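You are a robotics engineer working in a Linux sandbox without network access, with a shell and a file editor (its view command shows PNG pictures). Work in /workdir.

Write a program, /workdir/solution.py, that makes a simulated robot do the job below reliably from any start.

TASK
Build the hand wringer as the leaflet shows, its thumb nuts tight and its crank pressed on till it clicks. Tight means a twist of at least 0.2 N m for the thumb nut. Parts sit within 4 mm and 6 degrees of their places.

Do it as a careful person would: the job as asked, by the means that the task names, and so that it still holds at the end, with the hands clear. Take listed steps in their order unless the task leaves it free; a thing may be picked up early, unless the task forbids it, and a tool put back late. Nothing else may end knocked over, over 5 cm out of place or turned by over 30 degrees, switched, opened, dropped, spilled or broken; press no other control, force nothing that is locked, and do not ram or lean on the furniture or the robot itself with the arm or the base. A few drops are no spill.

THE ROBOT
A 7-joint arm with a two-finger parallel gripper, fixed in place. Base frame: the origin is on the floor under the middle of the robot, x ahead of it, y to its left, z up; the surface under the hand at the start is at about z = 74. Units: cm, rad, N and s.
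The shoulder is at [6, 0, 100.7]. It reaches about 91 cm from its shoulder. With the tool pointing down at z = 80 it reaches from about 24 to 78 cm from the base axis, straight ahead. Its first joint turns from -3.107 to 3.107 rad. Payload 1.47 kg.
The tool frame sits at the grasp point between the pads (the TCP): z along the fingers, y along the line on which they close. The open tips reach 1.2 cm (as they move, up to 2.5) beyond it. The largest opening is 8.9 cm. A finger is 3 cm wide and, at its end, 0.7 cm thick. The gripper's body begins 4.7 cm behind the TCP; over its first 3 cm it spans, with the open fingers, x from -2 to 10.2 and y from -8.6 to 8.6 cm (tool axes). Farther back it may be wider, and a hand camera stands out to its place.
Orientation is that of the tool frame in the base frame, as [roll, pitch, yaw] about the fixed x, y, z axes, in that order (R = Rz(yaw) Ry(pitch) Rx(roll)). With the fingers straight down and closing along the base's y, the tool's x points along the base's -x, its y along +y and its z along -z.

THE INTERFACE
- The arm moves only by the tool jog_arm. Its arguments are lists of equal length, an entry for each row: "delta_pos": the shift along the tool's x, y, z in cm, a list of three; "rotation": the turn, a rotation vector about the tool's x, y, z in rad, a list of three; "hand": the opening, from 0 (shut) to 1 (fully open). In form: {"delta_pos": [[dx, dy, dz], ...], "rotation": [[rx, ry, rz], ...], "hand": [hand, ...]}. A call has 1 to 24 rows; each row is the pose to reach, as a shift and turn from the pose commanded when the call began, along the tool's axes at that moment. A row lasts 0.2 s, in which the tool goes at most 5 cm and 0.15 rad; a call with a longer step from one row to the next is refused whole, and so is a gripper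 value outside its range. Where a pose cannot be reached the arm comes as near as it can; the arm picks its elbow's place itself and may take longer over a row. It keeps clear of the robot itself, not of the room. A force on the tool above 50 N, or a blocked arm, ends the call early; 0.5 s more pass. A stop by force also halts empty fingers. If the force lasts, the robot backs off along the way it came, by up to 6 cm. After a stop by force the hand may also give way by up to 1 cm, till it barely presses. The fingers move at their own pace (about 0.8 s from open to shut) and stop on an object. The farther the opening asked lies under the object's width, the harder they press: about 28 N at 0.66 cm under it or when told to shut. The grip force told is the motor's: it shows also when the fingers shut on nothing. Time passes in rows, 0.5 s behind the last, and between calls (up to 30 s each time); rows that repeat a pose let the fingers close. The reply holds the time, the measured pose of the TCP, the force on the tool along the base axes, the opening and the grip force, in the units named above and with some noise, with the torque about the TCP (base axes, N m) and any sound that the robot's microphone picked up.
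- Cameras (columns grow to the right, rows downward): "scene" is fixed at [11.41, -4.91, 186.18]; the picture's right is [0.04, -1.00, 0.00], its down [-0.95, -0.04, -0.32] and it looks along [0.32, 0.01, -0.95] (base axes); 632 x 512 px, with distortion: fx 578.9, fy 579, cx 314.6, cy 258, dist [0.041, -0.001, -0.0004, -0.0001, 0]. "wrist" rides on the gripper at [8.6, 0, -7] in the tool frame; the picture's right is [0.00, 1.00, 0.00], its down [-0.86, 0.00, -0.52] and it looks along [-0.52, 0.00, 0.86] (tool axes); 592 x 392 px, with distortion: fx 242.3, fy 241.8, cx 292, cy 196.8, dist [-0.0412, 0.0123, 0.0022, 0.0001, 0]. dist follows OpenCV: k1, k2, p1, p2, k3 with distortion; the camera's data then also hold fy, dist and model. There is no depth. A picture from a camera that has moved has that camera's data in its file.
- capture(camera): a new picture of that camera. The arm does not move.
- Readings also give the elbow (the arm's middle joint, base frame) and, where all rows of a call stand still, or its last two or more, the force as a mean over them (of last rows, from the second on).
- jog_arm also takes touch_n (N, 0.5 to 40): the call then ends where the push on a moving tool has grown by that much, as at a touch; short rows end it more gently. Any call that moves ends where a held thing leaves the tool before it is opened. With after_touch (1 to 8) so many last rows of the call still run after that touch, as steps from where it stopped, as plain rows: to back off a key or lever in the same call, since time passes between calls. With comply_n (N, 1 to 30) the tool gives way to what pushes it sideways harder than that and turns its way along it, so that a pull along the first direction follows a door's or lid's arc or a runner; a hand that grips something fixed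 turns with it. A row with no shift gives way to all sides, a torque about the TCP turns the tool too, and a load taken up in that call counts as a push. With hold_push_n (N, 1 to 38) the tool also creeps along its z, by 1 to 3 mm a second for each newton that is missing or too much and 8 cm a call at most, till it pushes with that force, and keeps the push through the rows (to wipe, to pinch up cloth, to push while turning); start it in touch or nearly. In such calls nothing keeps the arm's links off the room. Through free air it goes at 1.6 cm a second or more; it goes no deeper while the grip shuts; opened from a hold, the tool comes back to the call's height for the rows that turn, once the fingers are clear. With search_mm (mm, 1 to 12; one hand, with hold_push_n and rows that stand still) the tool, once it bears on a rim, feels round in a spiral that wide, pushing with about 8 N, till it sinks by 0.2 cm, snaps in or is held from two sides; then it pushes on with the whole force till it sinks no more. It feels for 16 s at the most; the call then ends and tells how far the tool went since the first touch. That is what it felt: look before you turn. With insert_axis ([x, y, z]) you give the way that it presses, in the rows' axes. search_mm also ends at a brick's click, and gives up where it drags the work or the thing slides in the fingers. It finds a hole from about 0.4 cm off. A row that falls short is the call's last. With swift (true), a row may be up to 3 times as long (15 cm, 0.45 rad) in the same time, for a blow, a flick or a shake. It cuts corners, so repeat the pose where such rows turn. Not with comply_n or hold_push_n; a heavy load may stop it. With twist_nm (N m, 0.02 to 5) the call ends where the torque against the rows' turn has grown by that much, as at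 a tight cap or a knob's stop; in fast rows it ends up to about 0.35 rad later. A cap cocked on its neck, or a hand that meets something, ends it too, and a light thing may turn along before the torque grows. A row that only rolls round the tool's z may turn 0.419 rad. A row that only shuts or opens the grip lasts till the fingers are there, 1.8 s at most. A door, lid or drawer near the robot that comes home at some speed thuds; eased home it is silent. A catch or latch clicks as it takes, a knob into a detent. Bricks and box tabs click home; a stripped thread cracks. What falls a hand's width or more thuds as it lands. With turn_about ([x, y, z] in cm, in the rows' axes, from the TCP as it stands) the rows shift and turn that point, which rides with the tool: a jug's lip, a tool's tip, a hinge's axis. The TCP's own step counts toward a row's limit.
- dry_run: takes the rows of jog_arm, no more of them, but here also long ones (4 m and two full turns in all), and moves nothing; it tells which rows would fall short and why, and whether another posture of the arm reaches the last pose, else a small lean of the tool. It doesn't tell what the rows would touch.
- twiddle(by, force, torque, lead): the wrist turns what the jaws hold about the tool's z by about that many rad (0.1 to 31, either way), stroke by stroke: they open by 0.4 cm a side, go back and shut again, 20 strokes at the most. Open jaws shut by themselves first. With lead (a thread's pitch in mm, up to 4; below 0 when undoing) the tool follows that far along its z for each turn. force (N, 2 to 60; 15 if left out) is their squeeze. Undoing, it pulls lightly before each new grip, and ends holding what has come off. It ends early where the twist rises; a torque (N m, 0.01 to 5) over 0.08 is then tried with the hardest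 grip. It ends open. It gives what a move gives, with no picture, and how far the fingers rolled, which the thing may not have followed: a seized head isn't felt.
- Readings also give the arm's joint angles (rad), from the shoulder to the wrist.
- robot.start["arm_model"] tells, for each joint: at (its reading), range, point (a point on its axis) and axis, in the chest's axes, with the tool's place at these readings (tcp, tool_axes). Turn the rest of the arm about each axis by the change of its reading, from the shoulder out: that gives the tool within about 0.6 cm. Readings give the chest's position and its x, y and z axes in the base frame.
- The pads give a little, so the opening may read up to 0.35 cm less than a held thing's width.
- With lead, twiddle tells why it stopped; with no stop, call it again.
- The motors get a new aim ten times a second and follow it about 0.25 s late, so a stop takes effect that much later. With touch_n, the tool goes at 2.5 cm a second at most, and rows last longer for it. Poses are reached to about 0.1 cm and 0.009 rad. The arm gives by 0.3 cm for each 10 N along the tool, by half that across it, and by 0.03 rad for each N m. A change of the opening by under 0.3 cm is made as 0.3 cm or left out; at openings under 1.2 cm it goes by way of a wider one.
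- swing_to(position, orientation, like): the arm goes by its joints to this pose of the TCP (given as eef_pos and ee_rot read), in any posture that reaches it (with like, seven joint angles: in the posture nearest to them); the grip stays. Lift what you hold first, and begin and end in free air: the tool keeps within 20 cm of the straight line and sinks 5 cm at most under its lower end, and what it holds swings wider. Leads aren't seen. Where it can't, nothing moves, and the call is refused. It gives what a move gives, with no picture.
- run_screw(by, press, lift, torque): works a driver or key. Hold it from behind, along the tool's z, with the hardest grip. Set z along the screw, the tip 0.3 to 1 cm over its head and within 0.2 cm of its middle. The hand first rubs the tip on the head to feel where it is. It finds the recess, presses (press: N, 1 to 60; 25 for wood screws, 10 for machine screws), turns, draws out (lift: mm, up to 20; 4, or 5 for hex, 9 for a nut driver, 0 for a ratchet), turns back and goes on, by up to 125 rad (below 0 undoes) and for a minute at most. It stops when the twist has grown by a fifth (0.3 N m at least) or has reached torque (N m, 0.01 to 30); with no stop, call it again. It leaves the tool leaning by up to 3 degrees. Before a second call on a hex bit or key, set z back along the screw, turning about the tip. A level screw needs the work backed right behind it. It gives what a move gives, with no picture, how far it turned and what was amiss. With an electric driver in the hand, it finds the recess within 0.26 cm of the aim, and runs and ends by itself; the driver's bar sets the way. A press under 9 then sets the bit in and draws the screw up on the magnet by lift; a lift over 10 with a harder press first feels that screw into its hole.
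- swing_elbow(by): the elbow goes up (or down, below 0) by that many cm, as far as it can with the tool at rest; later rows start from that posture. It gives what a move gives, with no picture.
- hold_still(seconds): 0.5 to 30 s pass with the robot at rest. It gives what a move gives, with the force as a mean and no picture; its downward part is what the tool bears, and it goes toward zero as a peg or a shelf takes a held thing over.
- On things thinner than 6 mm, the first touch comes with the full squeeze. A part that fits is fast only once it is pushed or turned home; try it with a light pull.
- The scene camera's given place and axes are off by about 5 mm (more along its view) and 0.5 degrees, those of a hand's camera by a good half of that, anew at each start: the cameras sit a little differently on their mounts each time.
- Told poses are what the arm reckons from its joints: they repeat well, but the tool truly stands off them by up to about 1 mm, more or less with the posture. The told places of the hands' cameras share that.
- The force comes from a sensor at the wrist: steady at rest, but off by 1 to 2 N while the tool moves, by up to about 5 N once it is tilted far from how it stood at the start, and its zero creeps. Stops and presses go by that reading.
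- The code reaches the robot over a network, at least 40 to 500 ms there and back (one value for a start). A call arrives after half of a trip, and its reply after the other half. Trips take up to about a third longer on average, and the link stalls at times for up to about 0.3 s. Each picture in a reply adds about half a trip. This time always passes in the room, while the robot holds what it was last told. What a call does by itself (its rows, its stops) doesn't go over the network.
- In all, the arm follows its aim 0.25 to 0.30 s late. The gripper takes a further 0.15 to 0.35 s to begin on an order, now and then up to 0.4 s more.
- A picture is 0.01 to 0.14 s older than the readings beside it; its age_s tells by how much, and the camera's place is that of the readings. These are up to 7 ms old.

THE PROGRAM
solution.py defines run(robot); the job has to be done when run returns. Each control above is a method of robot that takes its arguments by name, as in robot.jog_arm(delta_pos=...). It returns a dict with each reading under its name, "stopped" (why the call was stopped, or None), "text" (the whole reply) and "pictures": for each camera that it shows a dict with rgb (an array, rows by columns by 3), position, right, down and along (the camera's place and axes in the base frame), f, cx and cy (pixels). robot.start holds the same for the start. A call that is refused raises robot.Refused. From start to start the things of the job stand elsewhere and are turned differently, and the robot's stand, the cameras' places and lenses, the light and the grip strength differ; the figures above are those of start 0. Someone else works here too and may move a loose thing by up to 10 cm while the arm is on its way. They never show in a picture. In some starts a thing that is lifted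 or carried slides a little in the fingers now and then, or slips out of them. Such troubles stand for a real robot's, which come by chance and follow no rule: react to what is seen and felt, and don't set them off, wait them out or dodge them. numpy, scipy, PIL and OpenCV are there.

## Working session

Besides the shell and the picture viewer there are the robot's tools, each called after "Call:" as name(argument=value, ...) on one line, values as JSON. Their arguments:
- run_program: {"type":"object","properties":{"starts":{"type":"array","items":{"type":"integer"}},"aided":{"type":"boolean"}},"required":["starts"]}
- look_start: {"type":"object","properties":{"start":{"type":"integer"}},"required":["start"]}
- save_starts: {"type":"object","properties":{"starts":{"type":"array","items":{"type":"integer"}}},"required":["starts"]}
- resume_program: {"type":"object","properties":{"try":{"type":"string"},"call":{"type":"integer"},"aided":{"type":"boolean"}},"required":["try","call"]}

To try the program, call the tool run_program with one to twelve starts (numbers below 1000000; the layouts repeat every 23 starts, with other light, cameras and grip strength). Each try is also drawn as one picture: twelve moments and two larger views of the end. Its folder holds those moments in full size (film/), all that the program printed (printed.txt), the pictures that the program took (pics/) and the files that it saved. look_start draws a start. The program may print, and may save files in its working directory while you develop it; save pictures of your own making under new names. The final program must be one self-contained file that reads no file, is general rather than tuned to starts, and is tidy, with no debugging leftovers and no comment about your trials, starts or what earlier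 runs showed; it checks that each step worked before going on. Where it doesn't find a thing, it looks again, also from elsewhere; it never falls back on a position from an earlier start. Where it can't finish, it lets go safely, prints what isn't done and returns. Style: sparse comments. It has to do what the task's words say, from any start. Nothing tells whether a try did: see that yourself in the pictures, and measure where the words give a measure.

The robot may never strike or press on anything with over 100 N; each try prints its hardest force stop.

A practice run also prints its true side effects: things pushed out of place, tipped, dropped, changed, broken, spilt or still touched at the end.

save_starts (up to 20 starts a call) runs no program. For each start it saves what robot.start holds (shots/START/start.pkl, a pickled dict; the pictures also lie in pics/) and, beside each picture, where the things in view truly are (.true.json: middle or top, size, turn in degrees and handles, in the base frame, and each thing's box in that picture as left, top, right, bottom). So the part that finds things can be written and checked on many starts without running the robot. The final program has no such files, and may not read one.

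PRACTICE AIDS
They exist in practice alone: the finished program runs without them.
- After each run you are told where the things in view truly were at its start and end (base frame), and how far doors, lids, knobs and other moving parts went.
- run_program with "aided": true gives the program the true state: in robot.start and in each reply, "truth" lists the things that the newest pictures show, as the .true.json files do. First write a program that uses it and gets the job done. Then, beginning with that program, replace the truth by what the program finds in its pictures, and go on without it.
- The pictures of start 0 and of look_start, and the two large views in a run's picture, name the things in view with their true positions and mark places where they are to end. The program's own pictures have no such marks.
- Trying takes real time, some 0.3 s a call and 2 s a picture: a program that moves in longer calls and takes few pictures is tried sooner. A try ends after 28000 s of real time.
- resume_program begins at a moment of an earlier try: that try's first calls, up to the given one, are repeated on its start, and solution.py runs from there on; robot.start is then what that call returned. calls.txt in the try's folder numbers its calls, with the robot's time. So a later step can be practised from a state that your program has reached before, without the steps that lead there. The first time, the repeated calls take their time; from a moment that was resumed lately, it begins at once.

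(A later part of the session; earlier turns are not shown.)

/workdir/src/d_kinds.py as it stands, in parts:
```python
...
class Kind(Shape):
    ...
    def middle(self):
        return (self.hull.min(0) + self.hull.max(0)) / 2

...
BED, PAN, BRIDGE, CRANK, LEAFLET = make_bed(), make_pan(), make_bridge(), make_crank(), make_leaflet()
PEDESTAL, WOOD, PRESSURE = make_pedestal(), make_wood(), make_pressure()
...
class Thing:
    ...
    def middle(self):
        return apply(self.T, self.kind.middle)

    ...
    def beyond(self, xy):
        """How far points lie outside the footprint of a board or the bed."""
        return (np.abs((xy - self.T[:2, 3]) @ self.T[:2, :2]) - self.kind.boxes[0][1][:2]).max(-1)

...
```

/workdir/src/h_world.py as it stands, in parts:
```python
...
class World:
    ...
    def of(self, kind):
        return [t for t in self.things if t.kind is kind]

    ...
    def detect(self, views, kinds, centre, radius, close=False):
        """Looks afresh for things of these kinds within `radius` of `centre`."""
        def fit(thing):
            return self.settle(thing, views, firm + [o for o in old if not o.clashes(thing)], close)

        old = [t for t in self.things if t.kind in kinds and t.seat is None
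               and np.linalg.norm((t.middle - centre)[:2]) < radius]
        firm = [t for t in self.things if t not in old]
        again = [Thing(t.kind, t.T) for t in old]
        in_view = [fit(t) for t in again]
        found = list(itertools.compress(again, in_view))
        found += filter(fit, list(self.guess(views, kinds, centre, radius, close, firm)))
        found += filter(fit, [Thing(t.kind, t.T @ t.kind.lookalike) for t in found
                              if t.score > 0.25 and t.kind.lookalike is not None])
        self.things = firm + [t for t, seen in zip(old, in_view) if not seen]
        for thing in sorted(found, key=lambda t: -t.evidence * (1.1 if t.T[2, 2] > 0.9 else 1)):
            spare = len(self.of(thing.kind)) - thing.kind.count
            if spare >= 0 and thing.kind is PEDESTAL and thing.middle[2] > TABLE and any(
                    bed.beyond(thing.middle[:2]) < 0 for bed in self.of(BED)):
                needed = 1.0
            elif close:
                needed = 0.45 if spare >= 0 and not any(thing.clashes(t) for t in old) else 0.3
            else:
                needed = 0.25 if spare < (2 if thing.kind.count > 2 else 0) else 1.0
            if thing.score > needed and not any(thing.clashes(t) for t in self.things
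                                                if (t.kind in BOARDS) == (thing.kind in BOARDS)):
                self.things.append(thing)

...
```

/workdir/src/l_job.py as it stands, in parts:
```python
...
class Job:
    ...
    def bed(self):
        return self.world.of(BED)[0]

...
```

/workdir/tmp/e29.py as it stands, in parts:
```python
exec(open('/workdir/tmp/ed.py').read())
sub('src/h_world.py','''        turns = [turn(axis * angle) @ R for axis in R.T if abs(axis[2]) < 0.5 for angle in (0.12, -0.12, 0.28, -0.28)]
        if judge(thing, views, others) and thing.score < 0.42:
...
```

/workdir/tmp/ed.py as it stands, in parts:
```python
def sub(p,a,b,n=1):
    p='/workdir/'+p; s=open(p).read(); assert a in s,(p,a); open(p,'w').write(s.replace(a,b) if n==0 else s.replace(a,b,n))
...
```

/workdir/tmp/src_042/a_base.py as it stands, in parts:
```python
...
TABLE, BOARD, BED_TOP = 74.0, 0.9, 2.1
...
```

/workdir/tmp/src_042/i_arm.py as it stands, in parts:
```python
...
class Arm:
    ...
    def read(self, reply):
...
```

```bash
cd /workdir; cat src/i_arm.py src/k_plan.py; cat tmp/wrap.py
```

```text
class Lost(Trouble):
    """The held part left the fingers."""

    def __init__(self, thing):
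        super().__init__(f"the {thing.kind.name} slipped out of the fingers")
        self.thing = thing


class NoWay(Trouble):
    """The arm cannot get to a pose."""


class Arm:
    """Moves the hand, keeping it and its load clear of what is known."""

    def __init__(self, robot, world):
        self.robot, self.world, self.kin = robot, world, Kinematics(robot.start)
        self.load, self.grasp = None, None
        self.read(robot.start)
        self.aim = self.T
        self.opening = 0.0 if self.reply["gripper_force"] > 10 else min(OPEN, self.width)

    def read(self, reply):
        self.reply = reply
        self.T = pose(reply["eef_pos"], Rotation.from_euler("xyz", reply["ee_rot"]).as_matrix())
        self.q, self.width = np.array(reply["joint angles"]), reply["grip_width"]
        self.force = np.array(reply.get("mean force", reply["ft_force"]))
        self.stopped = reply["stopped"] or ""
        self.clicked = any(sound in str(reply.get("heard", "")) for sound in ("snap", "click"))
        if self.load:
            self.load.T = self.T @ inv(self.grasp)

    def after(self, reply, goal):
        self.read(reply)
        fell_short = apart(self.T, goal)[0] > 0.3 + 0.04 * np.linalg.norm(self.force)
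        self.aim = self.T if self.stopped or fell_short else goal
        if self.load and ("left the tool" in self.stopped or (self.opening == 0 and self.width < 0.5)):
            lost, self.load = self.load, None
            raise Lost(lost)
        return not self.stopped

    def rows(self, poses, **options):
        """Runs through the poses; False if something stopped the tool."""
        for i in range(0, len(poses), 24):
            steps = [inv(self.aim) @ T for T in poses[i:i + 24]]
            reply = self.robot.jog_arm(delta_pos=[D[:3, 3].tolist() for D in steps],
                                       rotation=[rotvec(D[:3, :3]).tolist() for D in steps],
                                       hand=[self.opening / OPEN] * len(steps), **options)
            if not self.after(reply, poses[i:i + 24][-1]):
                return False
        return True

    def line(self, T, step=3.0, rest=0, **options):
        start, (far, angle) = self.aim, apart(self.aim, T)
        n = int(max(far / step, angle / 0.12)) + 1
        done = self.rows([between(start, T, (i + 1) / n) for i in range(n)] + [T] * rest, **options)
        if "as far along" in self.stopped:
            self.aim = between(start, T, (self.T - start)[:3, 3] @ (T - start)[:3, 3] / (far * far + 1e-9))
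        return done

    def grip(self, opening):
        if min(OPEN, opening) != self.opening:
            self.opening = min(OPEN, opening)
            self.rows([self.aim] * 3)

    def release(self, opening):
        self.load = None
        self.grip(opening)

    def twiddle(self, by, **options):
        self.load = None
        self.read(self.robot.twiddle(by=by, **options))
        self.aim, self.opening = self.T, self.width

    def bulk(self, T, q=None):
        """The hand at T, with its load and forearm, as balls."""
        balls = [placed(T, hand_balls(round(self.width, 1)))]
        if self.load:
            balls.append(specks(apply(T @ inv(self.grasp), self.load.kind.skin)))
        if q is not None:
            balls.append(self.kin.links(q))
        return np.vstack(balls)

    def room(self, T, q=None):
        return self.world.clearance(self.bulk(T, q), skip=[self.load])

    def can_stand(self, T):
        q = self.kin.solve(T, self.q)
        return q is not None and self.room(T, q) >= 2.0

    @staticmethod
    def stations(A, B):
        far, angle = apart(A, B)
        return [between(A, B, f) for f in np.linspace(0, 1, int(max(far / 2.5, angle / 0.12)) + 2)]

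    def clear_line(self, A, B, margin):
        needed = min(margin, self.room(A) - 0.15, self.room(B) - 0.15)
        return all(self.room(T) >= needed for T in self.stations(A, B)[1:-1])

    def steer(self, T):
        """Goes straight to T: fast in the open, feeling its way near things."""
        poses = self.stations(self.aim, T)
        near = np.array([self.room(P) < 2.0 for P in poses])
        for careful, leg in itertools.groupby(zip(near[:-1] | near[1:], poses[1:]), lambda pair: pair[0]):
            if not self.rows([P for _, P in leg], **({"touch_n": 12} if careful else {})):
                self.line(moved(self.aim, 1.5 * unit((poses[0] - poses[-1])[:3, 3])), step=0.5)
                raise NoWay("the way was blocked")

    def gate(self, T, height):
        """A pose at `height` or more over T, drawn aside or leaned as far as needed, and its joints."""
        inward = -unit((T[:3, 3] - self.kin.shoulder) * [1, 1, 0])
        aside = np.cross(UP, inward)
        for (lean, side), margin, pull in itertools.product(((0, 0), (0.35, 0), (0.2, 6), (0.2, -6)), (0.3, 0.08),
                                                            (0, 3, -3, 6, -6, 10, 15)):
            G = pose(T[:3, 3] + UP * max(0.0, height - T[2, 3]) + inward * pull + aside * side,
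                     turn(aside * lean) @ T[:3, :3])
            q = self.kin.solve(G, self.q, margin)
            if q is not None and self.clear_line(T, G, 1.0):
                return G, q
        return None, None

    def sweep(self, a, b):
        """Waypoints for going by the joints from a to b; None if that passes close to anything."""
        n = int(np.abs(b - a).max() / 0.05) + 2
        path = [a + (b - a) * f for f in np.linspace(0, 1, n)]
        poses = [self.kin.forward(q)[0] for q in path]
        if any(self.world.headroom(self.bulk(T, q)) < 0 or self.room(T, q) < 3.0 for T, q in zip(poses, path)):
            return None
        for pieces in range(1, 6):
            marks = np.linspace(0, n - 1, pieces + 1).round().astype(int)
            if all(self.bow(poses[i:j + 1]) < 9 for i, j in zip(marks, marks[1:])):
                break
        return [(poses[i], path[i]) for i in marks[1:]]

    @staticmethod
    def bow(poses):
        X = np.array([T[:3, 3] for T in poses])
        sag = min(X[0, 2], X[-1, 2]) - X[:, 2].min()
        return max(np.linalg.norm(X - np.linspace(X[0], X[-1], len(X)), axis=1).max(), 3 * sag)

    def swing(self, T, q, halvings=2):
        try:
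            reply = self.robot.swing_to(position=T[:3, 3].tolist(), like=q.tolist(),
                                        orientation=Rotation.from_matrix(T[:3, :3]).as_euler("xyz").tolist())
        except self.robot.Refused as why:
            if halvings:
                half = (self.q + q) / 2
                self.swing(self.kin.forward(half)[0], half, halvings - 1)
                self.swing(T, q, halvings - 1)
            elif self.clear_line(self.aim, T, 2.0):
                self.steer(T)
            else:
                raise NoWay(f"a swing was refused: {why}")
            return
        if not self.after(reply, T):
            raise NoWay(f"a swing was stopped: {self.stopped}")

    def travel(self, T):
        """Goes to T through free air."""
        q = self.kin.stretch(T, self.q)
        if q is None:
            raise NoWay("a pose is out of reach")
        if np.abs(q - self.q).max() > 0.9 or apart(self.aim, T)[0] > 18 or not self.clear_line(self.aim, T, 2.0):
            self.cross(T)
        for _ in range(2):
            if apart(self.aim, self.T)[0] > 0.25:
                self.aim = self.T
            if max(apart(self.aim, T)) > 0.005:
                self.steer(T)
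        if apart(self.T, T)[0] > 0.5:
            raise NoWay("the arm fell short")

    def get_to(self, T):
        try:
            self.travel(T)
        except NoWay:
            return False
        return True

    def cross(self, T):
        for height in np.arange(min(self.aim[2, 3], T[2, 3]), TABLE + 45, 3.0):
            (A, _), (B, b) = self.gate(self.aim, height), self.gate(T, height)
            if A is None or B is None:
                continue
            stops = self.sweep(self.kin.descend(A, self.q, self.q, 0.0, True), b)
            if stops:
                if apart(self.aim, A)[0] > 0.01:
                    self.steer(A)
                for stop in stops[:-1] + [(B, b)]:
                    self.swing(*stop)
                return
        raise NoWay("there is no free way")


Take = collections.namedtuple("Take", "cost grasp width opening")
Put = collections.namedtuple("Put", "cost goal drop opening away")
# A pose for a part, the heights from which it may be let go, and the hand's way in and out as shifts from there.
Goal = collections.namedtuple("Goal", "cost pose drops way")
STAND_OFF = 2.5
LEANS = [sign * lean for lean in (0, 12, 21, 30, 37, 45, 60) for sign in (1, -1)][1:]
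PAD = np.array([(x, 0.0, -z) for x in np.arange(-1.3, 1.31, 0.2) for z in np.arange(0.15, 2.8, 0.2)])


def closings(thing, grip):
    """The directions, in the part's axes, along which the fingers may close, each with the way down."""
    kind, up = thing.kind, thing.T[2, :3]
    if grip.across is not None:
        lines = [s * np.eye(3)[grip.across] for s in (1, -1)]
        downs = np.vstack([np.eye(3), -np.eye(3)])
        return [(y, downs[(downs @ up + 9 * np.abs(downs @ y)).argmin()]) for y in lines if abs(y @ up) < 0.45]
    axis = np.eye(3)[kind.axis]
    if abs(axis @ up) > 0.7:
        down = -axis * np.sign(axis @ up)
        return [(flat(a), down) for a in np.radians(np.arange(0, 360, 15))]
    lines = [turn(axis * roll) @ unit(np.cross(axis, up)) for roll in (0.0, 0.4, -0.4)]
    return [(s * y, np.cross(axis, y)) for y in lines for s in (1, -1)]


def hold_cost(kind, grasp, width):
    """How poor a grip is: by the pads' area on the part and their distance from its middle."""
    X = apply(grasp, PAD + [0, 0, tip(width)])
    gaps = np.array([kind.distance(X + s * width / 2 * grasp[:3, 1]) for s in (-1, 1)])
    touch = gaps < (0.04 + gaps.min(1, keepdims=True))
    if gaps.min() < -0.2 or gaps.min(1).max() > 0.15 or touch.sum(1).min() < 5:
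        return np.inf
    lever = np.linalg.norm(np.mean([X[t].mean(0) for t in touch], axis=0) - kind.middle)
    return 12 / touch.sum(1).min() + (0.12 * lever if kind.radius < 8 else 0.0)


def lean_cost(down):
    return (np.arccos(np.clip(down, -1, 1)) / 0.8) ** 2


def strain(q):
    """The cost of a far-rolled wrist, a stretched or folded elbow and a shoulder that leans back."""
    excess = [abs(q[6]) - 1.9, abs(q[6]) - 2.76, 0.95 - q[3], 0.62 - q[3], q[3] - 3.0, -0.6 - q[1]]
    return np.maximum(0, excess) @ [0.4, 5.0, 1.0, 10.0, 10.0, 3.0]


def grasps(thing):
    """All ways to grip the thing as it lies: (cost, tool pose in its axes, width), cheapest first."""
    kind, up, found = thing.kind, thing.T[2, :3], []
    floor = (kind.hull @ up).min() + 0.25
    for grip in kind.grips:
        for (y, down), lean in itertools.product(closings(thing, grip), LEANS):
            z = turn(y * math.radians(lean)) @ down
            x = np.cross(y, z)
            for spot, (i, side), depth in itertools.product(grip.spots, enumerate(grip.sideways), grip.deeper):
                point = np.array(spot) + side * x + depth * z
                corner = 1.5 * abs(x @ up) + (grip.width / 2 + 1.0) * abs(y @ up)
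                point = point + unit(up - y * (up @ y)) * max(0.0, floor + corner - point @ up)
                grasp = pose(point - z * tip(grip.width), np.c_[x, y, z])
                cost = hold_cost(kind, grasp, grip.width) + lean_cost(-z @ up) + 0.15 * (i > 0) + 2 * abs(y @ up)
                if cost < np.inf and -z @ up > 0.4:
                    found.append((cost + grip.cost, grasp, grip.width))
    return sorted(found, key=lambda f: f[0])


def centred(grasp, slack=0.25):
    """Whether the tool's axis is the part's, as it must be to screw a nut on."""
    return grasp[2, 2] < -0.997 and np.linalg.norm(apply(inv(grasp), UP)[:2]) < slack


def suits(kind, grasp):
    """Whether a part that is held like this can be fitted: the crank is pressed on by hub and handle together."""
    return centred(grasp) if kind is NUT else kind is not CRANK or abs(grasp[2, 1]) > 0.9


def variants(kind, T):
    """All poses in which the part looks as it does at T."""
    angles = np.radians(range(0, 360, 15))
    turns = [np.eye(3)] if kind.axis is None else [turn(np.eye(3)[kind.axis] * a) for a in angles]
    pivot = kind.middle if kind.axis != 0 else np.zeros(3)
    return [T @ pose(pivot - R @ pivot, R) for R in (twin @ spin for twin in kind.twins for spin in turns)]


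def rise_for(kind, seat):
    """How far over its seat a part is clear of the rods."""
    return 6.0 if kind is CRANK else ROD_TOP + 1.0 - seat[2, 3] - kind.hull[:, 2].min()


def upward(height):
    return np.linspace(0, height, int(height / 1.7) + 2)[:, None] * UP


def clear_of(thing, T, width):
    """How far over the gripping pose T the fingers are well clear of the thing, and it is clear of the rods."""
    heights = apply(thing.T, thing.kind.hull)[:, 2]
    off_rods = TABLE + ROD_TOP + 1.0 - heights.min() if heights.min() > TABLE + BED_TOP - 0.4 else 0.0
    return max(5.0, off_rods, heights.max() + 2.5 - apply(T, (0, 0, tip(width)))[2])


def flips(kind, R):
    """How many quarter turns a part with axes R lacks to stand as it does in the wringer."""
    if kind.axis == 0 or kind is CRANK:
        return round(abs(R[2, 0]))
    return round(math.acos(np.clip(max(R[2] @ twin[2] for twin in kind.twins), -1, 1)) / (math.pi / 2))


class Planner:
    """Chooses how to take a part and how to put it down."""

    def __init__(self, arm, world):
        self.arm, self.world, self.snags, self.postures = arm, world, [], {}

    def posture(self, T):
        cell = 1.5 if np.linalg.norm(T[:3, 3] - self.arm.kin.shoulder) < 67 else 0.2
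        key = np.rint(T[:3] * [30, 30, 30, 1] / cell).astype(int).tobytes(), cell
        if key not in self.postures:
            self.postures[key] = self.arm.kin.stretch(T)
        return self.postures[key]

    def way_in(self, T, width, way, thing, taking):
        """The cost of coming along `way` to T and closing or opening there, and the opening for it."""
        least = -0.3 if taking else 0.1
        shut = self.world.clearance(placed(moved(T, way[0]), hand_balls(round(width, 1))), [thing], 0.6)
        best, opening = -1.0, None
        for extra in (1.4, 0.7, 0.5) if shut > least else ():
            trial = round(min(OPEN, width + extra), 1)
            balls = np.vstack([placed(moved(T, shift), hand_balls(trial)) for shift in way])
            gap = min(shut, self.world.clearance(balls, [] if taking else [thing], 0.6))
            if gap > best + 0.02:
                best, opening = gap, trial
            if gap >= min(shut, extra / 2 - 0.1, 0.35):
                break
        squeeze = 10 * max(0.0, 0.12 - best) * (1 + len(self.snags))
        return (2.5 * (0.6 - best) + squeeze if best > least else np.inf), opening

    def reach_cost(self, T, way, thing):
        """How awkward T and the end of its way are for the arm; poses like those that failed cost more."""
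< truncated lines 333-337 >
...s):
            return np.inf
        snags = sum(all(np.less(apart(T, snag), (1.2, 0.25))) for snag in self.snags)
        return np.abs(q) @ [0, 0, 0.3, 0, 0.2, 0, 0.15] + max(map(strain, joints)) + 1.5 * snags

    def put(self, thing, grasp, width, goals, bound=np.inf):
        """The best way to one of the goals with this grasp; None if there is none."""
        P = np.array([goal.pose for goal in goals]).reshape(-1, 4, 4) @ grasp
        costs = np.array([goal.cost for goal in goals]) + 0.6 * lean_cost(-P[:, 2, 2])
        costs[P[:, 2, 2] > -0.25] = np.inf
        balls = hand_balls(round(width, 1))
        lowest = (P[:, 2, :3] @ balls[:, :3].T - balls[:, 3]).min(1) + P[:, 2, 3]
        best = None
        for i in np.argsort(costs):
            for drop in goals[i].drops:
                cost = costs[i] + 0.7 * drop
                if cost >= bound or lowest[i] + drop < TABLE + 0.1:
                    continue
                way = np.maximum(goals[i].way, (-np.inf, -np.inf, drop))
                tight, opening = self.way_in(P[i], width, way, thing, False)
                if cost + tight < bound:
                    cost += tight + self.reach_cost(P[i], way, thing)
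                    if cost < bound:
                        best, bound = Put(cost, goals[i].pose, drop, opening, way[-1]), cost - 0.1
                    break
        return best

    def plan(self, thing, goals, fitting):
        """The best way to take the thing to one of the goals, as (Take, Put); None if there is none."""
        best, bound = None, 12.0 if fitting else 20.0
        for cost, grasp, width in grasps(thing):
            if cost >= bound:
                break
            if fitting and not suits(thing.kind, grasp):
                continue
            T = thing.T @ grasp
            way = upward(clear_of(thing, T, width))
            tight, opening = self.way_in(T, width, way, thing, True)
            cost += tight + (self.reach_cost(T, way, thing) if cost + tight < bound else 0.0)
            put = self.put(thing, grasp, width, goals, bound - cost) if cost < bound else None
            if put:
                best, bound = (Take(cost, grasp, width, opening), put), cost + put.cost - 0.1
            elif best:
                # The longer the search goes on, the more another plan has to gain.
                bound -= 0.008 if cost < bound else 0.002
        return best

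    def seat_goals(self, kind, seat):
        """The ways for a part to sit at its seat, which is given in the bed's axes."""
        T = self.world.of(BED)[0].T @ seat
        rise = rise_for(kind, seat)
        if kind is not CRANK:
            drops = [d for d in (0, 0.4, 0.8, 1.5, 2.5, 4.5) if d == 0 or (kind in THREADED and d < rise - 2.5)]
            return [Goal(0.0, V, drops, upward(rise)) for V in variants(kind, T)]
        way_in = np.vstack([STAND_OFF / 2 * T[:3, 0], upward(rise) + STAND_OFF * T[:3, 0]])
        others, goals = [t for t in self.world.things if t.kind in (CRANK, DRIVE)], []
        for angle, side in itertools.product((1.57, 1.25, 1.9, 0.95, 2.2), (1, -1)):
            V = T @ pose(R=rx(side * angle))
            if self.world.clearance(specks(np.vstack(apply(V, kind.skin) + way_in[:, None])), others) > 0:
                way_out = upward(rise)[:, 2:] * side * V[:3, 1]
                goals.append(Goal(float(angle > 1.6), V, [0], np.vstack([way_out[:1], way_in, way_out])))
        return goals

    def handle_grip(self, crank):
        """The best tool pose for closing on the handle of the hanging crank; None if there is none."""
        options, way = [], upward(8)
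        for yaw, lean, tilt in itertools.product((0, math.pi), (0, -0.2, -0.4, 0.15), (0, 0.35, -0.35)):
            R = rx(tilt) @ ry(-lean) @ downward(yaw)
            T = crank.T @ pose(np.array([4.9, 0, -4.6]) + R[:, 2] * (0.6 - tip(2.0)), R)
            tight = max(self.way_in(T, width, way, crank, True)[0] for width in (2.1, 6.6))
            options.append((tight + self.reach_cost(T, way, crank) + abs(tilt) + 0.5 * abs(lean), T))
        cost, T = min(options, key=lambda option: option[0])
        return T if cost < np.inf else None

    def drag(self, pan):
        """Where closed fingers go into the pan and how they move to give it room; None if it has enough."""
        def room(shift):
            T = moved(pan.T, shift * across)
            return self.world.clearance(np.vstack([placed(T @ grasp, hand_balls(7.0)), placed(T, rim)]), [pan], 0.3)

        across, rim = unit(pan.T[:3, 1] * [1, 1, 0]), specks(PAN.points * [1, 1, 0] + 0.6 * UP)
        for _, grasp, _ in grasps(pan):
            T = moved(pan.T @ grasp, 0.4 * UP)
            shift = max(np.arange(-2.4, 2.5, 0.3), key=lambda s: room(s) - 0.02 * abs(s))
            stroke = across * (shift + 1.9 * np.sign(shift))
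            if self.reach_cost(T, np.vstack([upward(5), stroke]), pan) < np.inf:
                return (T, stroke) if room(shift) > room(0) + 0.2 else None
        return None

    def clutter(self, thing):
        """Points on everything else that stands on the boards or near them."""
        return np.vstack([apply(t.T, t.kind.studs if t.kind in BOARDS else t.kind.skin)
                          for t in self.world.things if t is not thing])

    def free_spots(self, thing, clutter):
        """The roomiest places for setting a part down: on the boards, or on the table between them and the bed."""
        bases, radius = [t for t in self.world.things if t.kind in BOARDS + [BED]], thing.kind.radius
        area = cv2.convexHull(np.vstack([apply(t.T, t.kind.hull)[:, :2] for t in bases]).astype(np.float32))
        xy = np.array([p for p in itertools.product(range(-90, 90, 2), repeat=2)
                       if cv2.pointPolygonTest(area, p, True) > 0], float)
        out = np.min([base.beyond(xy) for base in bases], axis=0)
        X = np.c_[xy, TABLE + BOARD * (out < 0)][(out > radius + 0.5) | (out < -4)]
        room = np.linalg.norm(X[:, None, :2] - clutter[:, :2], axis=2).min(1).clip(0, radius + 8)
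        far = np.abs(np.linalg.norm((X - self.arm.kin.shoulder)[:, :2], axis=1) - 50)
        merit, spots = room - 0.25 * far - 0.5 * np.maximum(0, far - 14) - 2 * (X[:, 2] == TABLE), []
        for snag in self.snags:
            merit -= 5 * (np.linalg.norm(X[:, :2] - snag[:2, 3], axis=1) < 7)
        for i in np.argsort(-merit):
            if room[i] > min(radius + 1, 5) and all(np.linalg.norm(X[i] - s) > 7 for s in spots):
                spots.append(X[i])
        return spots[:3]

    def rest_goals(self, thing):
        """Ways to set a part down in the open: upright, or else lying with its top free and towards the robot."""
        kind, clutter, goals = thing.kind, self.clutter(thing), []
        for (rank, spot), rest, yaw in itertools.product(enumerate(self.free_spots(thing, clutter)), kind.rests,
                                                         np.radians(range(0, 360, 45))):
            out = heading(spot - self.arm.kin.shoulder)
            T = kind.resting(rz(out + yaw) @ rest, spot, spot[2])
            if Thing(kind, T).distance(clutter).min() > 1.0:
                left, cost = flips(kind, rest), 0.3 * rank
                if left:
                    top = min((T[:3, :3] @ twin[:, 2] for twin in kind.twins), key=lambda top: top @ flat(out))
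                    hand = np.array([[*(spot + f * (top + UP)), 6] for f in (9, 14)])
                    cost += 5 + 2 * top @ flat(out) + 6 * (left >= flips(kind, thing.T[:3, :3]))
                    cost += 3 * (self.world.clearance(hand, [thing]) < 0)
                upright = kind.axis is not None and abs(rest[2, kind.axis]) > 0.9
                goals += [Goal(cost, V, (0, 0.4, 0.8), upward(4)) for V in variants(kind, T)[::24 if upright else 1]]
        return goals

    def relocation(self, thing):
        """A plan for setting a part down elsewhere; if there is one, one that brings it nearer to upright."""
        goals, left = self.rest_goals(thing), flips(thing.kind, thing.T[:3, :3])
        better = [goal for goal in goals if flips(thing.kind, goal.pose[:3, :3]) < left]
        return (better and self.plan(thing, better, fitting=False)) or self.plan(thing, goals, fitting=False)


import pickle, time, sys, traceback
np.set_printoptions(precision=2, suppress=True, linewidth=200)
_LOG = open('log.txt', 'w'); _S = dict(depth=0, job=None, pics=0, truth=[], calls=0); _SNAPS = []
_NAMES = {'wringer bed': BED, 'drip pan': PAN, 'pedestal block': PEDESTAL, 'wooden block': WOOD, 'pressure block': PRESSURE, 'drive roller': DRIVE, 'idle roller': IDLE, 'wringer bridge': BRIDGE, 'pressure spring': SPRING, 'thumb nut': NUT}
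def L(*a): print(' ' * _S['depth'] + ' '.join(str(x) for x in a), file=_LOG, flush=True)
def _short(s): return (s or '').replace('the force on the tool changed by as much as was asked', 'TOUCH').replace('stopped in row', 'row')[:170]
def _tilt(T): return math.degrees(math.acos(np.clip(T[2, 2], -1, 1)))
def _terr(t):
    c = [(np.linalg.norm(np.array(s['centre']) - t.middle), s) for s in _S['truth'] if _NAMES.get(s['name']) is t.kind or (t.kind is CRANK and 'crank' in s['name'])]
    if not c: return ''
    d, s = min(c, key=lambda x: x[0])
    return 'terr %s tilt %.1f' % (t.middle - np.array(s['centre']), s['tilt'])
def _d(t): return '%s %s yaw %.1f tilt %.1f s%.2f %s' % (t.kind.name, t.middle, math.degrees(heading(t.T[:3, 0])), _tilt(t.T), t.score, _terr(t))
class _Rec:
    def __init__(s, r): s.r = r; s.start = r.start; s.Refused = r.Refused
    def __getattr__(s, n):
        def f(**k):
            _S['calls'] += 1
            r = getattr(s.r, n)(**k)
            if n == 'capture':
                _S['truth'] = r.get('truth', []); _S['pics'] += 1; _S['pic'] = {a: b for a, b in r['pictures'][k['camera']].items() if a != 'rgb'}
            else:
                o = {a: b for a, b in k.items() if a not in ('delta_pos', 'rotation', 'hand', 'position', 'orientation', 'like')}
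                L('.%d' % _S['calls'], n[:5], len(k.get('hand', '')) or '', np.array(k['delta_pos'][-1]) if 'delta_pos' in k else '', o or '', 't%.0f' % r['time'], r['eef_pos'], 'F', r.get('mean force', r['ft_force']), r['moment'], 'w', r['grip_width'], r.get('heard', ''), _short(r['stopped']), *[(a, r[a]) for a in ('fingers rolled', 'strokes') if a in r])
            return r
        return f
def _hook(cls, name, pre=None, post=None):
    f = getattr(cls, name)
    def g(self, *a, **k):
        t0 = time.process_time(); m = pre(self, *a, **k) if pre else None; _S['depth'] += 1
        try: r = f(self, *a, **k)
        except (Trouble, Failure) as e:
            _S['depth'] -= 1
            if not getattr(e, 'told', 0): L('!!', name, type(e).__name__, e); e.told = 1
            raise
        _S['depth'] -= 1
        if post: L(name, post(self, r, m, *a, **k), 'cpu%.0f' % (time.process_time() - t0))
        return r
    setattr(cls, name, g)
def _state(job):
    w, a, s = job.world, job.arm, job.sight
    return dict(things=[(t.kind.name, t.T, t.score, t.seat, t is a.load) for t in w.things], dropped=[k.name for k in w.fallen], mount=s.mount.copy(), tone=s.tone, shift=s.shift, width=a.width, grasp=a.grasp, reply={k: v for k, v in a.reply.items() if k != 'pictures'}, todo=len(w.todo), holds=[(w.things.index(t), tuple(h)) for t, h in job.holds.items() if t in w.things and h], call=_S['calls'])
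def _snap(self, r, m):
    _SNAPS.append(dict(_state(_S['job']), n=_S['pics'], pic=_S['pic'], truth=_S['truth'], by=sys._getframe(2).f_code.co_name)); return '#%d' % _S['pics']
_hook(Sight, 'snap', None, _snap)
_hook(Sight, 'survey', None, lambda s, r, m: 'mount %s %s\n' % (s.mount[:3, 3], np.degrees(rotvec(s.mount[:3, :3]))) + '\n'.join('   ' + _d(t) for t in s.world.things))
_hook(Sight, 'look', lambda s, t: L('look at', _d(t)), lambda s, r, m, t: r and _d(r))
for _n in ('search', 'look_around', 'find_bed'): _hook(Sight, _n, lambda s, *a, _n=_n: L('>', _n, a[:1] and getattr(a[0], 'name', '')), lambda s, r, m, *a: [(t.kind.name[:4], t.middle.round(1).tolist(), round(t.score, 2)) for t in s.world.loose() if a and (t.kind is a[0] or (isinstance(a[0], list) and t.kind in a[0]))])
_judge = judge
def judge(thing, views, others):
    r = _judge(thing, views, others); _S['judged'] = (thing, r); return r
def _last(T):
    g, ok = _S['judged']; return 'seen %s s%.2f d%s a%s' % (ok, g.score, apply(g.T, g.kind.middle) - apply(T, g.kind.middle), np.degrees(rotvec(g.T[:3, :3] @ T[:3, :3].T)))
_hook(Sight, 'confirm', lambda s, t: t.T, lambda s, r, m, t: '%s %s %s' % (r, _last(m), _terr(t)))
_hook(Sight, 'check_seat', lambda s, t: t.T, lambda s, r, m, t: '%s %s %s' % (bool(r and fits(r.T, t.T)), _last(t.T), _terr(t)))
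_hook(Sight, 'track_bed', lambda s, v: s.world.of(BED)[0].T, lambda s, r, m, v: '%s %s' % (r, _last(m)))
_hook(Sight, 'check_load', lambda s, v: s.arm.grasp, lambda s, r, m, v: '%s s%.2f d%s a%s %s' % (r, s.arm.load.score, apply(inv(s.arm.grasp), s.arm.load.kind.middle) - apply(inv(m), s.arm.load.kind.middle), np.degrees(rotvec(s.arm.grasp[:3, :3].T @ m[:3, :3])), _terr(s.arm.load)))
_hook(Sight, 'memorise', lambda s: s.arm.grasp, lambda s, r, m: 'd%s a%s %s' % (apply(inv(s.arm.grasp), s.arm.load.kind.middle) - apply(inv(m), s.arm.load.kind.middle), np.degrees(rotvec(s.arm.grasp[:3, :3].T @ m[:3, :3])), _terr(s.arm.load)))
def _plan(s, p, m, t, *a, **k):
    if not p: return 'NONE'
    take, put = p; ln = lambda T: math.degrees(math.acos(np.clip(-T[2, 2], -1, 1))) * np.sign(-T[2, 0] + 1e-9)
    return '%.1f+%.1f w%.1f/%.1f/%.1f l%.0f/%.0f p%s drop %.1f' % (take.cost, put.cost, take.width, take.opening, put.opening, ln(t.T @ take.grasp), ln(put.goal @ take.grasp), apply(take.grasp, (0, 0, tip(take.width))).round(1), put.drop)
_hook(Planner, 'plan', None, _plan)
_hook(Job, 'step', lambda s, k, seat: L('STEP', k.name, seat[:3, 3], 'call', _S['calls']), lambda s, r, m, k, seat: 'done')
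for _n in ('pick', 'set_down', 'mount', 'lay_aside', 'hang', 'drag', 'wiggle', 'settle_bridge', 'check_nuts'): _hook(Job, _n, lambda s, *a, _n=_n: L('>', _n))
for _n in ('lower', 'start_thread', 'press_on'): _hook(Job, _n, lambda s, T, *a: L('> to', T[:3, 3]), lambda s, r, m, T, *a: '%s left %s' % (r, (s.arm.T - T)[:3, 3]))
_hook(Job, 'tighten', None, lambda s, r, m, n, a: '%s left %s' % (r, (s.arm.T - s.over(n, 99))[:3, 3]))
_init = Job.__init__
def _init2(self, robot): _init(self, robot); _S['job'] = self
Job.__init__ = _init2
_run = run
def run(robot):
    t0 = time.time()
    try: _run(_Rec(robot))
    except Exception: L(traceback.format_exc()); print(traceback.format_exc()[-500:])
    st = {k: v for k, v in robot.start.items() if k != 'pictures'}
    pickle.dump(dict(snaps=_SNAPS, start=st, end=_state(_S['job'])), open('data.pkl', 'wb'))
    import resource; L('END real %.0f cpu %.0f rss %d' % (time.time() - t0, time.process_time(), resource.getrusage(0).ru_maxrss // 1024))
```

```bash
cd /workdir; cat tmp/sim.py; cat tmp/rp.py; cat tmp/sm.sh; cat tmp/mkres.py; cat tmp/ed.py
```

```text
# kinematic simulation: sim.py SEED world...   (world = start number with fit2.pkl or data.pkl)
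__name__='x'
exec(open('/workdir/tmp/rp.py').read())
def world_of(n):
    if n<200:
        d=rundir(n); D=pickle.load(open(d+'/data.pkl','rb')); m,th=pickle.load(open(d+'/fit2.pkl','rb')); st=dict(D['start'])
    else:
        D=data(n); s=[s for s in D['snaps'] if len(s['things'])>10][0]; th=[(t[0],t[1]) for t in s['things']]; st=dict(D['start']); d=rdir(n)
    st['pictures']={c:json.load(open('%s/pics/000_%s.json'%(d,c))) for c in ('wrist','scene')}
    st.setdefault('stopped',None)
    return st,[Thing(KN[a],T) for a,T in th]
NOTES=[]
def note(*a): NOTES.append(' '.join(str(x) for x in a))
class Sim:
    class Refused(Exception): pass
    def __init__(s,st):
        s.start=st; s.kin=Kinematics(st); s.q=np.array(st['joint angles']); s.T=s.aim=T_of(st); s.w=8.88; s.job=None; s.calls=0; s.t=0
        s.q=s.kin.descend(s.T,s.q,s.q,0,True)
    def reply(s,stopped=None):
        s.calls+=1
        return {'eef_pos':s.T[:3,3].tolist(),'ee_rot':Rotation.from_matrix(s.T[:3,:3]).as_euler('xyz').tolist(),'joint angles':s.q.tolist(),'grip_width':s.w,'ft_force':[0,0,0],'stopped':stopped,'gripper_force':0,'fingers rolled':38}
    def check(s,T,q,what,lim):
        a=s.job.arm; r=a.room(T,q)
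        if r<lim: note('CLOSE %.2f'%r,what,sys._getframe(4).f_code.co_name,s.job.world.todo and s.job.world.todo[0][0].name)
    def jog_arm(s,delta_pos,rotation,hand,**o):
        A=s.aim; caller=sys._getframe(2).f_code.co_name; prev=A
        for d,r in zip(delta_pos,rotation):
            T=A@pose(d,turn(r)); far,ang=apart(prev,T); assert far<5 and ang<.15,(far,ang); prev=T
            s.t+=max(.2,far/2.5 if 'touch_n' in o else 0)
            q=s.kin.descend(T,s.q,s.q,0.02,True); F=s.kin.forward(q)[0]
            if apart(F,T)[0]>.2 or apart(F,T)[1]>.02:
                note('SHORT',caller,sys._getframe(3).f_code.co_name,q); s.q,s.T,s.aim=q,F,F; return s.reply()
            if np.abs(q-s.q).max()>.6: note('JUMP',caller,s.q,q)
            s.q,s.T,s.aim=q,T,T
            if caller=='steer': s.check(T,q,'steer',0.3)
        s.t+=.7
        s.w=hand[-1]*OPEN if hand[-1]>0 else (s.w if s.job.arm.load else s.job.want)
        return s.reply()
    def swing_to(s,position,orientation,like):
        s.T=s.aim=pose(position,Rotation.from_euler('xyz',orientation).as_matrix()); s.t+=1+np.abs(s.q-like).max(); s.q=np.array(like)
        if s.q[1]<-.85: note('LOWQ1',s.q,sys._getframe(4).f_code.co_name)
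        return s.reply()
    def twiddle(s,**k): s.w=4; s.t+=140; return s.reply('rose to the torque')
Sight.snap=lambda s:1
def _look(s,t):
    v=s.close_views(t)
    if len(v)<2: note('VIEWS',len(v),t.kind.name,t.middle)
    return t
Sight.look=_look; Sight.confirm=lambda s,t:True; Sight.memorise=lambda s:None; Sight.check_load=lambda s,v:True; Sight.track_bed=lambda s,v:True
Sight.check_seat=lambda s,t:t
def _survey(s):
    s.arm.grip(OPEN); th=s.world.things; s.world.things=[]
    v=s.sweep(53, 40, (-48, -24, 0, 24, 48)); s.world.things=th; bed=s.world.of(BED)[0]; facing = s.outward(bed.middle) + math.pi
    near = s.visit(eye_pose(bed.T[:3, 3] + 6 * UP, facing + a, 0.35, 31) for a in (-1.9, 0, 1.9))
    if len(v)<5 or len(near)<2: note('SURVEY',len(v),len(near))
Sight.survey=_survey
def _search(s,k): raise Failure('missing '+k.name)
Sight.search=_search
def _fit(s,T,seat,drop): return s.arm.line(moved(T,UP*drop))
Job.lower=Job.press_on=_fit
def _thread(s,T,seat,_):
    arm=s.arm; arm.line(moved(T,UP*.85)); axis = pose((T @ inv(arm.grasp))[:3, 3])
    arm.rows([axis @ pose(R=rz(-a)) @ inv(axis) @ arm.aim for a in np.arange(0.1, 1.55, 0.1)]); return True
Job.start_thread=_thread
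_pick=Job.pick
_hang=Job.hang
def hang(s,c):
    s.want=2.0
    if s.planner.handle_grip(c) is None: note('NO HANDLE GRIP')
    _hang(s,c)
Job.hang=hang
def pick(s,t,take): s.want=take.width; return _pick(s,t,take)
Job.pick=pick
_drag=Job.drag
def drag(s,T,shift):
    s.want=0; _drag(s,T,shift); p=s.world.of(PAN)[0]; p.T=moved(p.T,shift-1.9*unit(shift))
Job.drag=drag
_sd=Job.set_down
def sd(s,put):
    t=s.arm.load; _sd(s,put); t.T=put.goal; note('set down',t.kind.name,'flips',flips(t.kind,t.T[:3,:3]),'drop',put.drop,'%.1f'%put.cost)
Job.set_down=sd
_plan=Planner.plan
def plan(s,t,*a,**k):
    t0=time.process_time(); p=_plan(s,t,*a,**k); dt=time.process_time()-t0
    if not p or dt>12 or p[0].cost+p[1].cost>5.5: note('plan',t.kind.name,'flips',flips(t.kind,t.T[:3,:3]),t.middle.round(0),p and '%.1f+%.1f'%(p[0].cost,p[1].cost),'%.0fs'%dt)
    return p
Planner.plan=plan
_ti=Trouble.__init__
def ti(s,*a): _ti(s,*a); note('!!',a[0],[sys._getframe(i).f_code.co_name for i in (1,2,3)])
Trouble.__init__=ti
def scatter(job,t,rng,drop):
    w=job.world; k=t.kind; bed=job.bed
    for _ in range(200):
        if drop:
            f=rng.random(); xy=(t.middle+f*(bed.middle-t.middle))[:2]+rng.normal(size=2)*3; R=rz(rng.random()*6.3)@k.rests[rng.integers(len(k.rests))]
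        else:
            xy=t.middle[:2]+flat(rng.random()*6.3)[:2]*rng.random()*10; R=rz(rng.normal()*.3)@t.T[:3,:3]
        for lv in (TABLE,TABLE+BOARD):
            T=k.resting(R,xy,lv); X=apply(T,k.skin)
            if lv>TABLE and min(b.beyond(xy) for b in w.things if b.kind in BOARDS)>-1: continue
            if all(o.distance(X).min()>-.02 and Thing(k,T).distance(apply(o.T,o.kind.skin)).min()>-.02 for o in w.things if o is not t):
                t.T=T; return
def simulate(n,seed):
    st,th=world_of(n); r=Sim(st); job=Job(r); r.job=job; job.world.things=th; NOTES.clear(); rng=np.random.default_rng(seed*1000+n); t0=time.process_time()
    for k in PARTS:
        for t in sorted(job.world.of(k),key=lambda t:-t.score)[k.count:]: th.remove(t)
    job.world.todo=[s for i,s in enumerate(STEPS) if sum(x[0] is s[0] for x in STEPS[:i+1])<=len(job.world.of(s[0]))]
    miss=len(STEPS)-len(job.world.todo); _step=job.step
    def step(kind,seat):
        c=[t for t in job.world.loose() if t.kind is kind]
        if seed and rng.random()<.5: scatter(job,c[-1],rng,kind.radius<8 and rng.random()<.7)
        _step(kind,seat)
    job.step=step
    try: job.build(); res='ok'
    except (Trouble,Failure) as e: res='FAIL %s %s'%(e,job.world.todo[0][0].name); pickle.dump((n,[(t.kind.name,t.T,t.seat) for t in job.world.things]),open('/workdir/tmp/fail_%d_%d.pkl'%(n,seed),'wb'))
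    job.leave()
    print('==',n,'layout',n%23,'seed',seed,res,'missing',miss,'calls',r.calls,'t%.0f cpu%.0f'%(r.t,time.process_time()-t0))
    for x,c in collections.Counter(NOTES).items(): print('   ',x[:150],'x%d'%c if c>1 else '')
    sys.stdout.flush()
if sys.argv[1]!='-':
    for n in sys.argv[2:]: simulate(int(n),int(sys.argv[1]))
exec(open('/workdir/tmp/dev.py').read())
class Fake:
    class Refused(Exception): pass
def rdir(n): return os.path.dirname(sorted(glob.glob('/workdir/runs/*_start%d/data.pkl'%n))[-1]) if isinstance(n,int) else '/workdir/runs/'+n
_D={}
def data(n):
    if n not in _D: _D[n]=pickle.load(open(rdir(n)+'/data.pkl','rb'))
    return _D[n]
def pics(n): return sorted(glob.glob(rdir(n)+'/pics/*.png'),key=lambda f:(int(os.path.basename(f).split('_')[0]),f))
def snap_of(n,k): return [s for s in data(n)['snaps'] if s['n']==k][0]
def view_at(n,k,mount=None,tone=None):
    s=snap_of(n,k); e=data(n)['end']
    v=View(dict(s['pic'],rgb=cv2.imread(pics(n)[k+1])[:,:,::-1]),e['mount'].copy() if mount is None else mount,s['shift'])
    v.hide_hand(s['width']); v.colours=colour_maps(v.rgb,e['tone']); return v
def state(n,k):
    s=snap_of(n,k) if k else data(n)['end']; r=Fake(); r.start=dict(data(n)['start']); r.start.update(s['reply'])
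    r.start['pictures']={c:json.load(open('%s/pics/000_%s.json'%(rdir(n),c))) for c in ('wrist','scene')}
    job=Job(r); w,a,g=job.world,job.arm,job.sight; w.fallen={KN[k] for k in s['dropped']} if isinstance(s['dropped'],list) else set()
    for name,T,score,seat,held in s['things']:
        t=Thing(KN[name],T); t.score,t.seat=score,seat; w.things.append(t)
        if held: a.load,a.grasp=t,s['grasp']
    g.mount,g.tone,g.shift=s['mount'].copy(),s['tone'],s['shift']; w.todo=STEPS[len(STEPS)-s['todo']:]
    return job
def show(items,out='/workdir/tmp/o.png',sc=1,cols=2,lines=True):
    ims=[]
    for n,k in items:
        j=state(n,k); im=draw(view_at(n,k),j.world.things if lines else [],sc); cv2.putText(im,'%s #%d'%(n,k),(4,14),0,.5,(0,255,255),1); ims.append(im)
    grid(ims,out,cols)
def grid(ims,out='/workdir/tmp/o.png',cols=2):
    while len(ims)%cols: ims.append(0*ims[0])
    cv2.imwrite(out,np.vstack([np.hstack(ims[i:i+cols]) for i in range(0,len(ims),cols)]))
def big(v,things,t,sc=3,size=(200,130)):
    im=cv2.resize(v.rgb[:,:,::-1].astype(np.uint8),None,fx=sc,fy=sc,interpolation=cv2.INTER_CUBIC)
    for x in ([t] if t else []):
        p,_=x.kind.edges(apply(inv(x.T),v.eye)); X=apply(x.T,p); ok=(apply(inv(v.T),X)[:,2]>2)&v.inside(v.project(X))
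        for o in things: ok&=o.entry(X,v.eye-X,-.06)>1
        for u in v.project(X[ok]): cv2.circle(im,tuple(int(c) for c in (u+.5)*sc-.5),1,(255,255,0),-1)
    c=(v.project(t.middle) if t else np.array([296,200]))*sc
    return cv2.getRectSubPix(im,(size[0]*sc,size[1]*sc),tuple(map(float,c)))
# compact summary of the newest runs of the given starts
for n in "$@"; do f=$(ls /workdir/runs/*_start$n/log.txt | tail -1); echo "== $n (layout $((n%23)))  $(tail -1 $f)  $(grep -c '^step done' $f) steps"
awk '/^STEP/{s=$2" "$3" @"$NF; p=0} /!!|lower False|start_thread False|press_on False|check_seat False|check_load False|confirm False|> search|> look_around|> set_down|> wiggle|> settle_b|tighten .False|look None|Traceback|Error|thud/{ if(!p){print " "s; p=1}; sub(/ cpu[0-9]+$/,""); gsub(/  +/," "); print "   " substr($0,1,140)}' $f; done
# mkres.py BODYFILE run:call ...   builds a solution.py that goes on from the capture call of these tries
import sys; a=sys.argv[1:]; __name__='x'
exec(open('/workdir/tmp/rp.py').read())
import base64,zlib
ST=[]
for x in a[1:]:
    n,c=x.split(':'); D=data(n); s=[s for s in D['snaps'] if s['call']<=int(c)][-1]; print(n,'snap',s['n'],'call',s['call'],s['by'],'todo',s['todo'],'t',s['reply']['time'])
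    st=dict(D['start']); st['pictures']={c:json.load(open('%s/pics/000_%s.json'%(rdir(n),c))) for c in ('wrist','scene')}
    ST.append(({k:v for k,v in s.items() if k not in('pic','truth')},st))
src=''.join(open(m).read() for m in MODS)+open('/workdir/tmp/wrap.py').read()
src+='\nimport base64,zlib\n_ST=pickle.loads(zlib.decompress(base64.b64decode(%r)))\n'%base64.b64encode(zlib.compress(pickle.dumps(ST)))
src+='''
def _restore(robot):
    s,st=min(_ST,key=lambda x:np.linalg.norm(np.array(x[0]['reply']['eef_pos'])-robot.start['eef_pos']))
    KN={k.name:k for k in PARTS+SCENERY+[BED]}
    st=dict(st); st.update(s['reply']); st.update({k:v for k,v in robot.start.items() if k not in('pictures','arm_model')}); st['stopped']=None; robot.start=st
    job=Job(robot); w,a,g=job.world,job.arm,job.sight; w.fallen={KN[k] for k in s['dropped']} if isinstance(s['dropped'],list) else set()
    for name,T,score,seat,held in s['things']:
        t=Thing(KN[name],T); t.score,t.seat=score,seat; w.things.append(t)
        if held: a.load,a.grasp=t,s['grasp']
    g.mount,g.tone,g.shift=s['mount'].copy(),s['tone'],s['shift']; w.todo=STEPS[len(STEPS)-s['todo']:]
    if 'holds' in s:
        for i,h in s['holds']: job.holds[w.things[i]]=Take(*h)
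    else:
      for t in w.fitted(NUT)+w.fitted(BRIDGE):
        wd,z=(2.6,1.0) if t.kind is NUT else (1.4,1.5); out=g.outward(t.middle)+math.pi
        yaw=out if t.kind is NUT else min((heading(t.T[:3,0])+k*math.pi for k in (0,1)),key=lambda y:abs(wrap(y-out)))
        job.holds[t]=Take(0,inv(t.T)@pose(t.T[:3,3]+UP*(z+tip(wd)),downward(yaw)),wd,wd+1.4)
    return job
'''+open(a[0]).read()
open('/workdir/solution.py','w').write(src)
def sub(p,a,b,n=1):
    p='/workdir/'+p; s=open(p).read(); assert a in s,(p,a); open(p,'w').write(s.replace(a,b) if n==0 else s.replace(a,b,n))
def between(p,a,b,new):
    p='/workdir/'+p; s=open(p).read(); i=s.index(a); j=s.index(b,i+1) if b else len(s); open(p,'w').write(s[:i]+new+s[j:])
```

```bash
cd /workdir; export OMP_NUM_THREADS=1 OPENBLAS_NUM_THREADS=1
cat > tmp/e30.py <<'EOF'
exec(open('/workdir/tmp/ed.py').read())
sub('src/h_world.py','''            if spare >= 0 and thing.kind is PEDESTAL and thing.middle[2] > TABLE and any(
                    bed.beyond(thing.middle[:2]) < 0 for bed in self.of(BED)):
''','''            if spare >= 0 and thing.kind is PEDESTAL and any(b.beyond(thing.middle[:2]) < 0 for b in self.of(BED)):
''')
EOF
python3 tmp/e30.py; bash tmp/mk.sh
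ls runs | sed 's/_start.*//' | uniq -c | tail -12; ls runs | grep -E '^03[35]' | tr '\n' ' '
(timeout 500 python3 tmp/sim.py 1 338 339 340 > tmp/o1.txt 2>&1 &) ; timeout 500 python3 tmp/sim.py 1 341 342 343 > tmp/o2.txt 2>&1; sleep 5; cat tmp/o1.txt tmp/o2.txt | head -70
```

```text
ok
      1 028
      1 029
     12 030
      1 031
     12 032
     12 033
      2 034
     12 035
     12 036
      8 041
     12 042
      3 043
033_start322 033_start329 033_start333 033_start334 033_start335 033_start337 033_start339 033_start340 033_start341 033_start342 033_start343 033_start344 035_start346 035_start347 035_start348 035_start349 035_start350 035_start351 035_start353 035_start354 035_start355 035_start357 035_start359 035_start361 Traceback (most recent call last):
  File "/workdir/tmp/sim.py", line 121, in <module>
    for n in sys.argv[2:]: simulate(int(n),int(sys.argv[1]))
                           ~~~~~~~~^^^^^^^^^^^^^^^^^^^^^^^^^
  File "/workdir/tmp/sim.py", line 104, in simulate
    st,th=world_of(n); r=Sim(st); job=Job(r); r.job=job; job.world.things=th; NOTES.clear(); rng=np.random.default_rng(seed*1000+n); t0=time.process_time()
          ~~~~~~~~^^^
  File "/workdir/tmp/sim.py", line 8, in world_of
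    D=data(n); s=[s for s in D['snaps'] if len(s['things'])>10][0]; th=[(t[0],t[1]) for t in s['things']]; st=dict(D['start']); d=rdir(n)
  File "<string>", line 7, in data
  File "<string>", line 4, in rdir
IndexError: list index out of range
Traceback (most recent call last):
  File "/workdir/tmp/sim.py", line 121, in <module>
    for n in sys.argv[2:]: simulate(int(n),int(sys.argv[1]))
                           ~~~~~~~~^^^^^^^^^^^^^^^^^^^^^^^^^
  File "/workdir/tmp/sim.py", line 114, in simulate
    try: job.build(); res='ok'
         ~~~~~~~~~^^
  File "/workdir/src/l_job.py", line 32, in build
    self.step(kind, seat)
    ~~~~~~~~~^^^^^^^^^^^^
  File "/workdir/tmp/sim.py", line 112, in step
    _step(kind,seat)
    ~~~~~^^^^^^^^^^^
  File "/workdir/src/l_job.py", line 73, in step
    self.recover(kind, seat)
    ~~~~~~~~~~~~^^^^^^^^^^^^
  File "/workdir/src/l_job.py", line 100, in recover
    self.sight.look_around(kind, apply(self.bed.T, seat[:3, 3]))
    ~~~~~~~~~~~~~~~~~~~~~~^^^^^^^^^^^^^^^^^^^^^^^^^^^^^^^^^^^^^^
  File "/workdir/src/j_sight.py", line 147, in look_around
    self.world.detect(views, self.company(kind), foot, 22)
    ~~~~~~~~~~~~~~~~~^^^^^^^^^^^^^^^^^^^^^^^^^^^^^^^^^^^^^
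  File "/workdir/src/h_world.py", line 160, in detect
    found += filter(fit, list(self.guess(views, kinds, centre, radius, close, firm)))
                         ~~~~^^^^^^^^^^^^^^^^^^^^^^^^^^^^^^^^^^^^^^^^^^^^^^^^^^^^^^^
  File "/workdir/src/h_world.py", line 127, in guess
    margin, eyes = max(k.radius for k in kinds), np.array([v.eye for v in views])
                                                           ^^^^^
AttributeError: 'int' object has no attribute 'eye'
```

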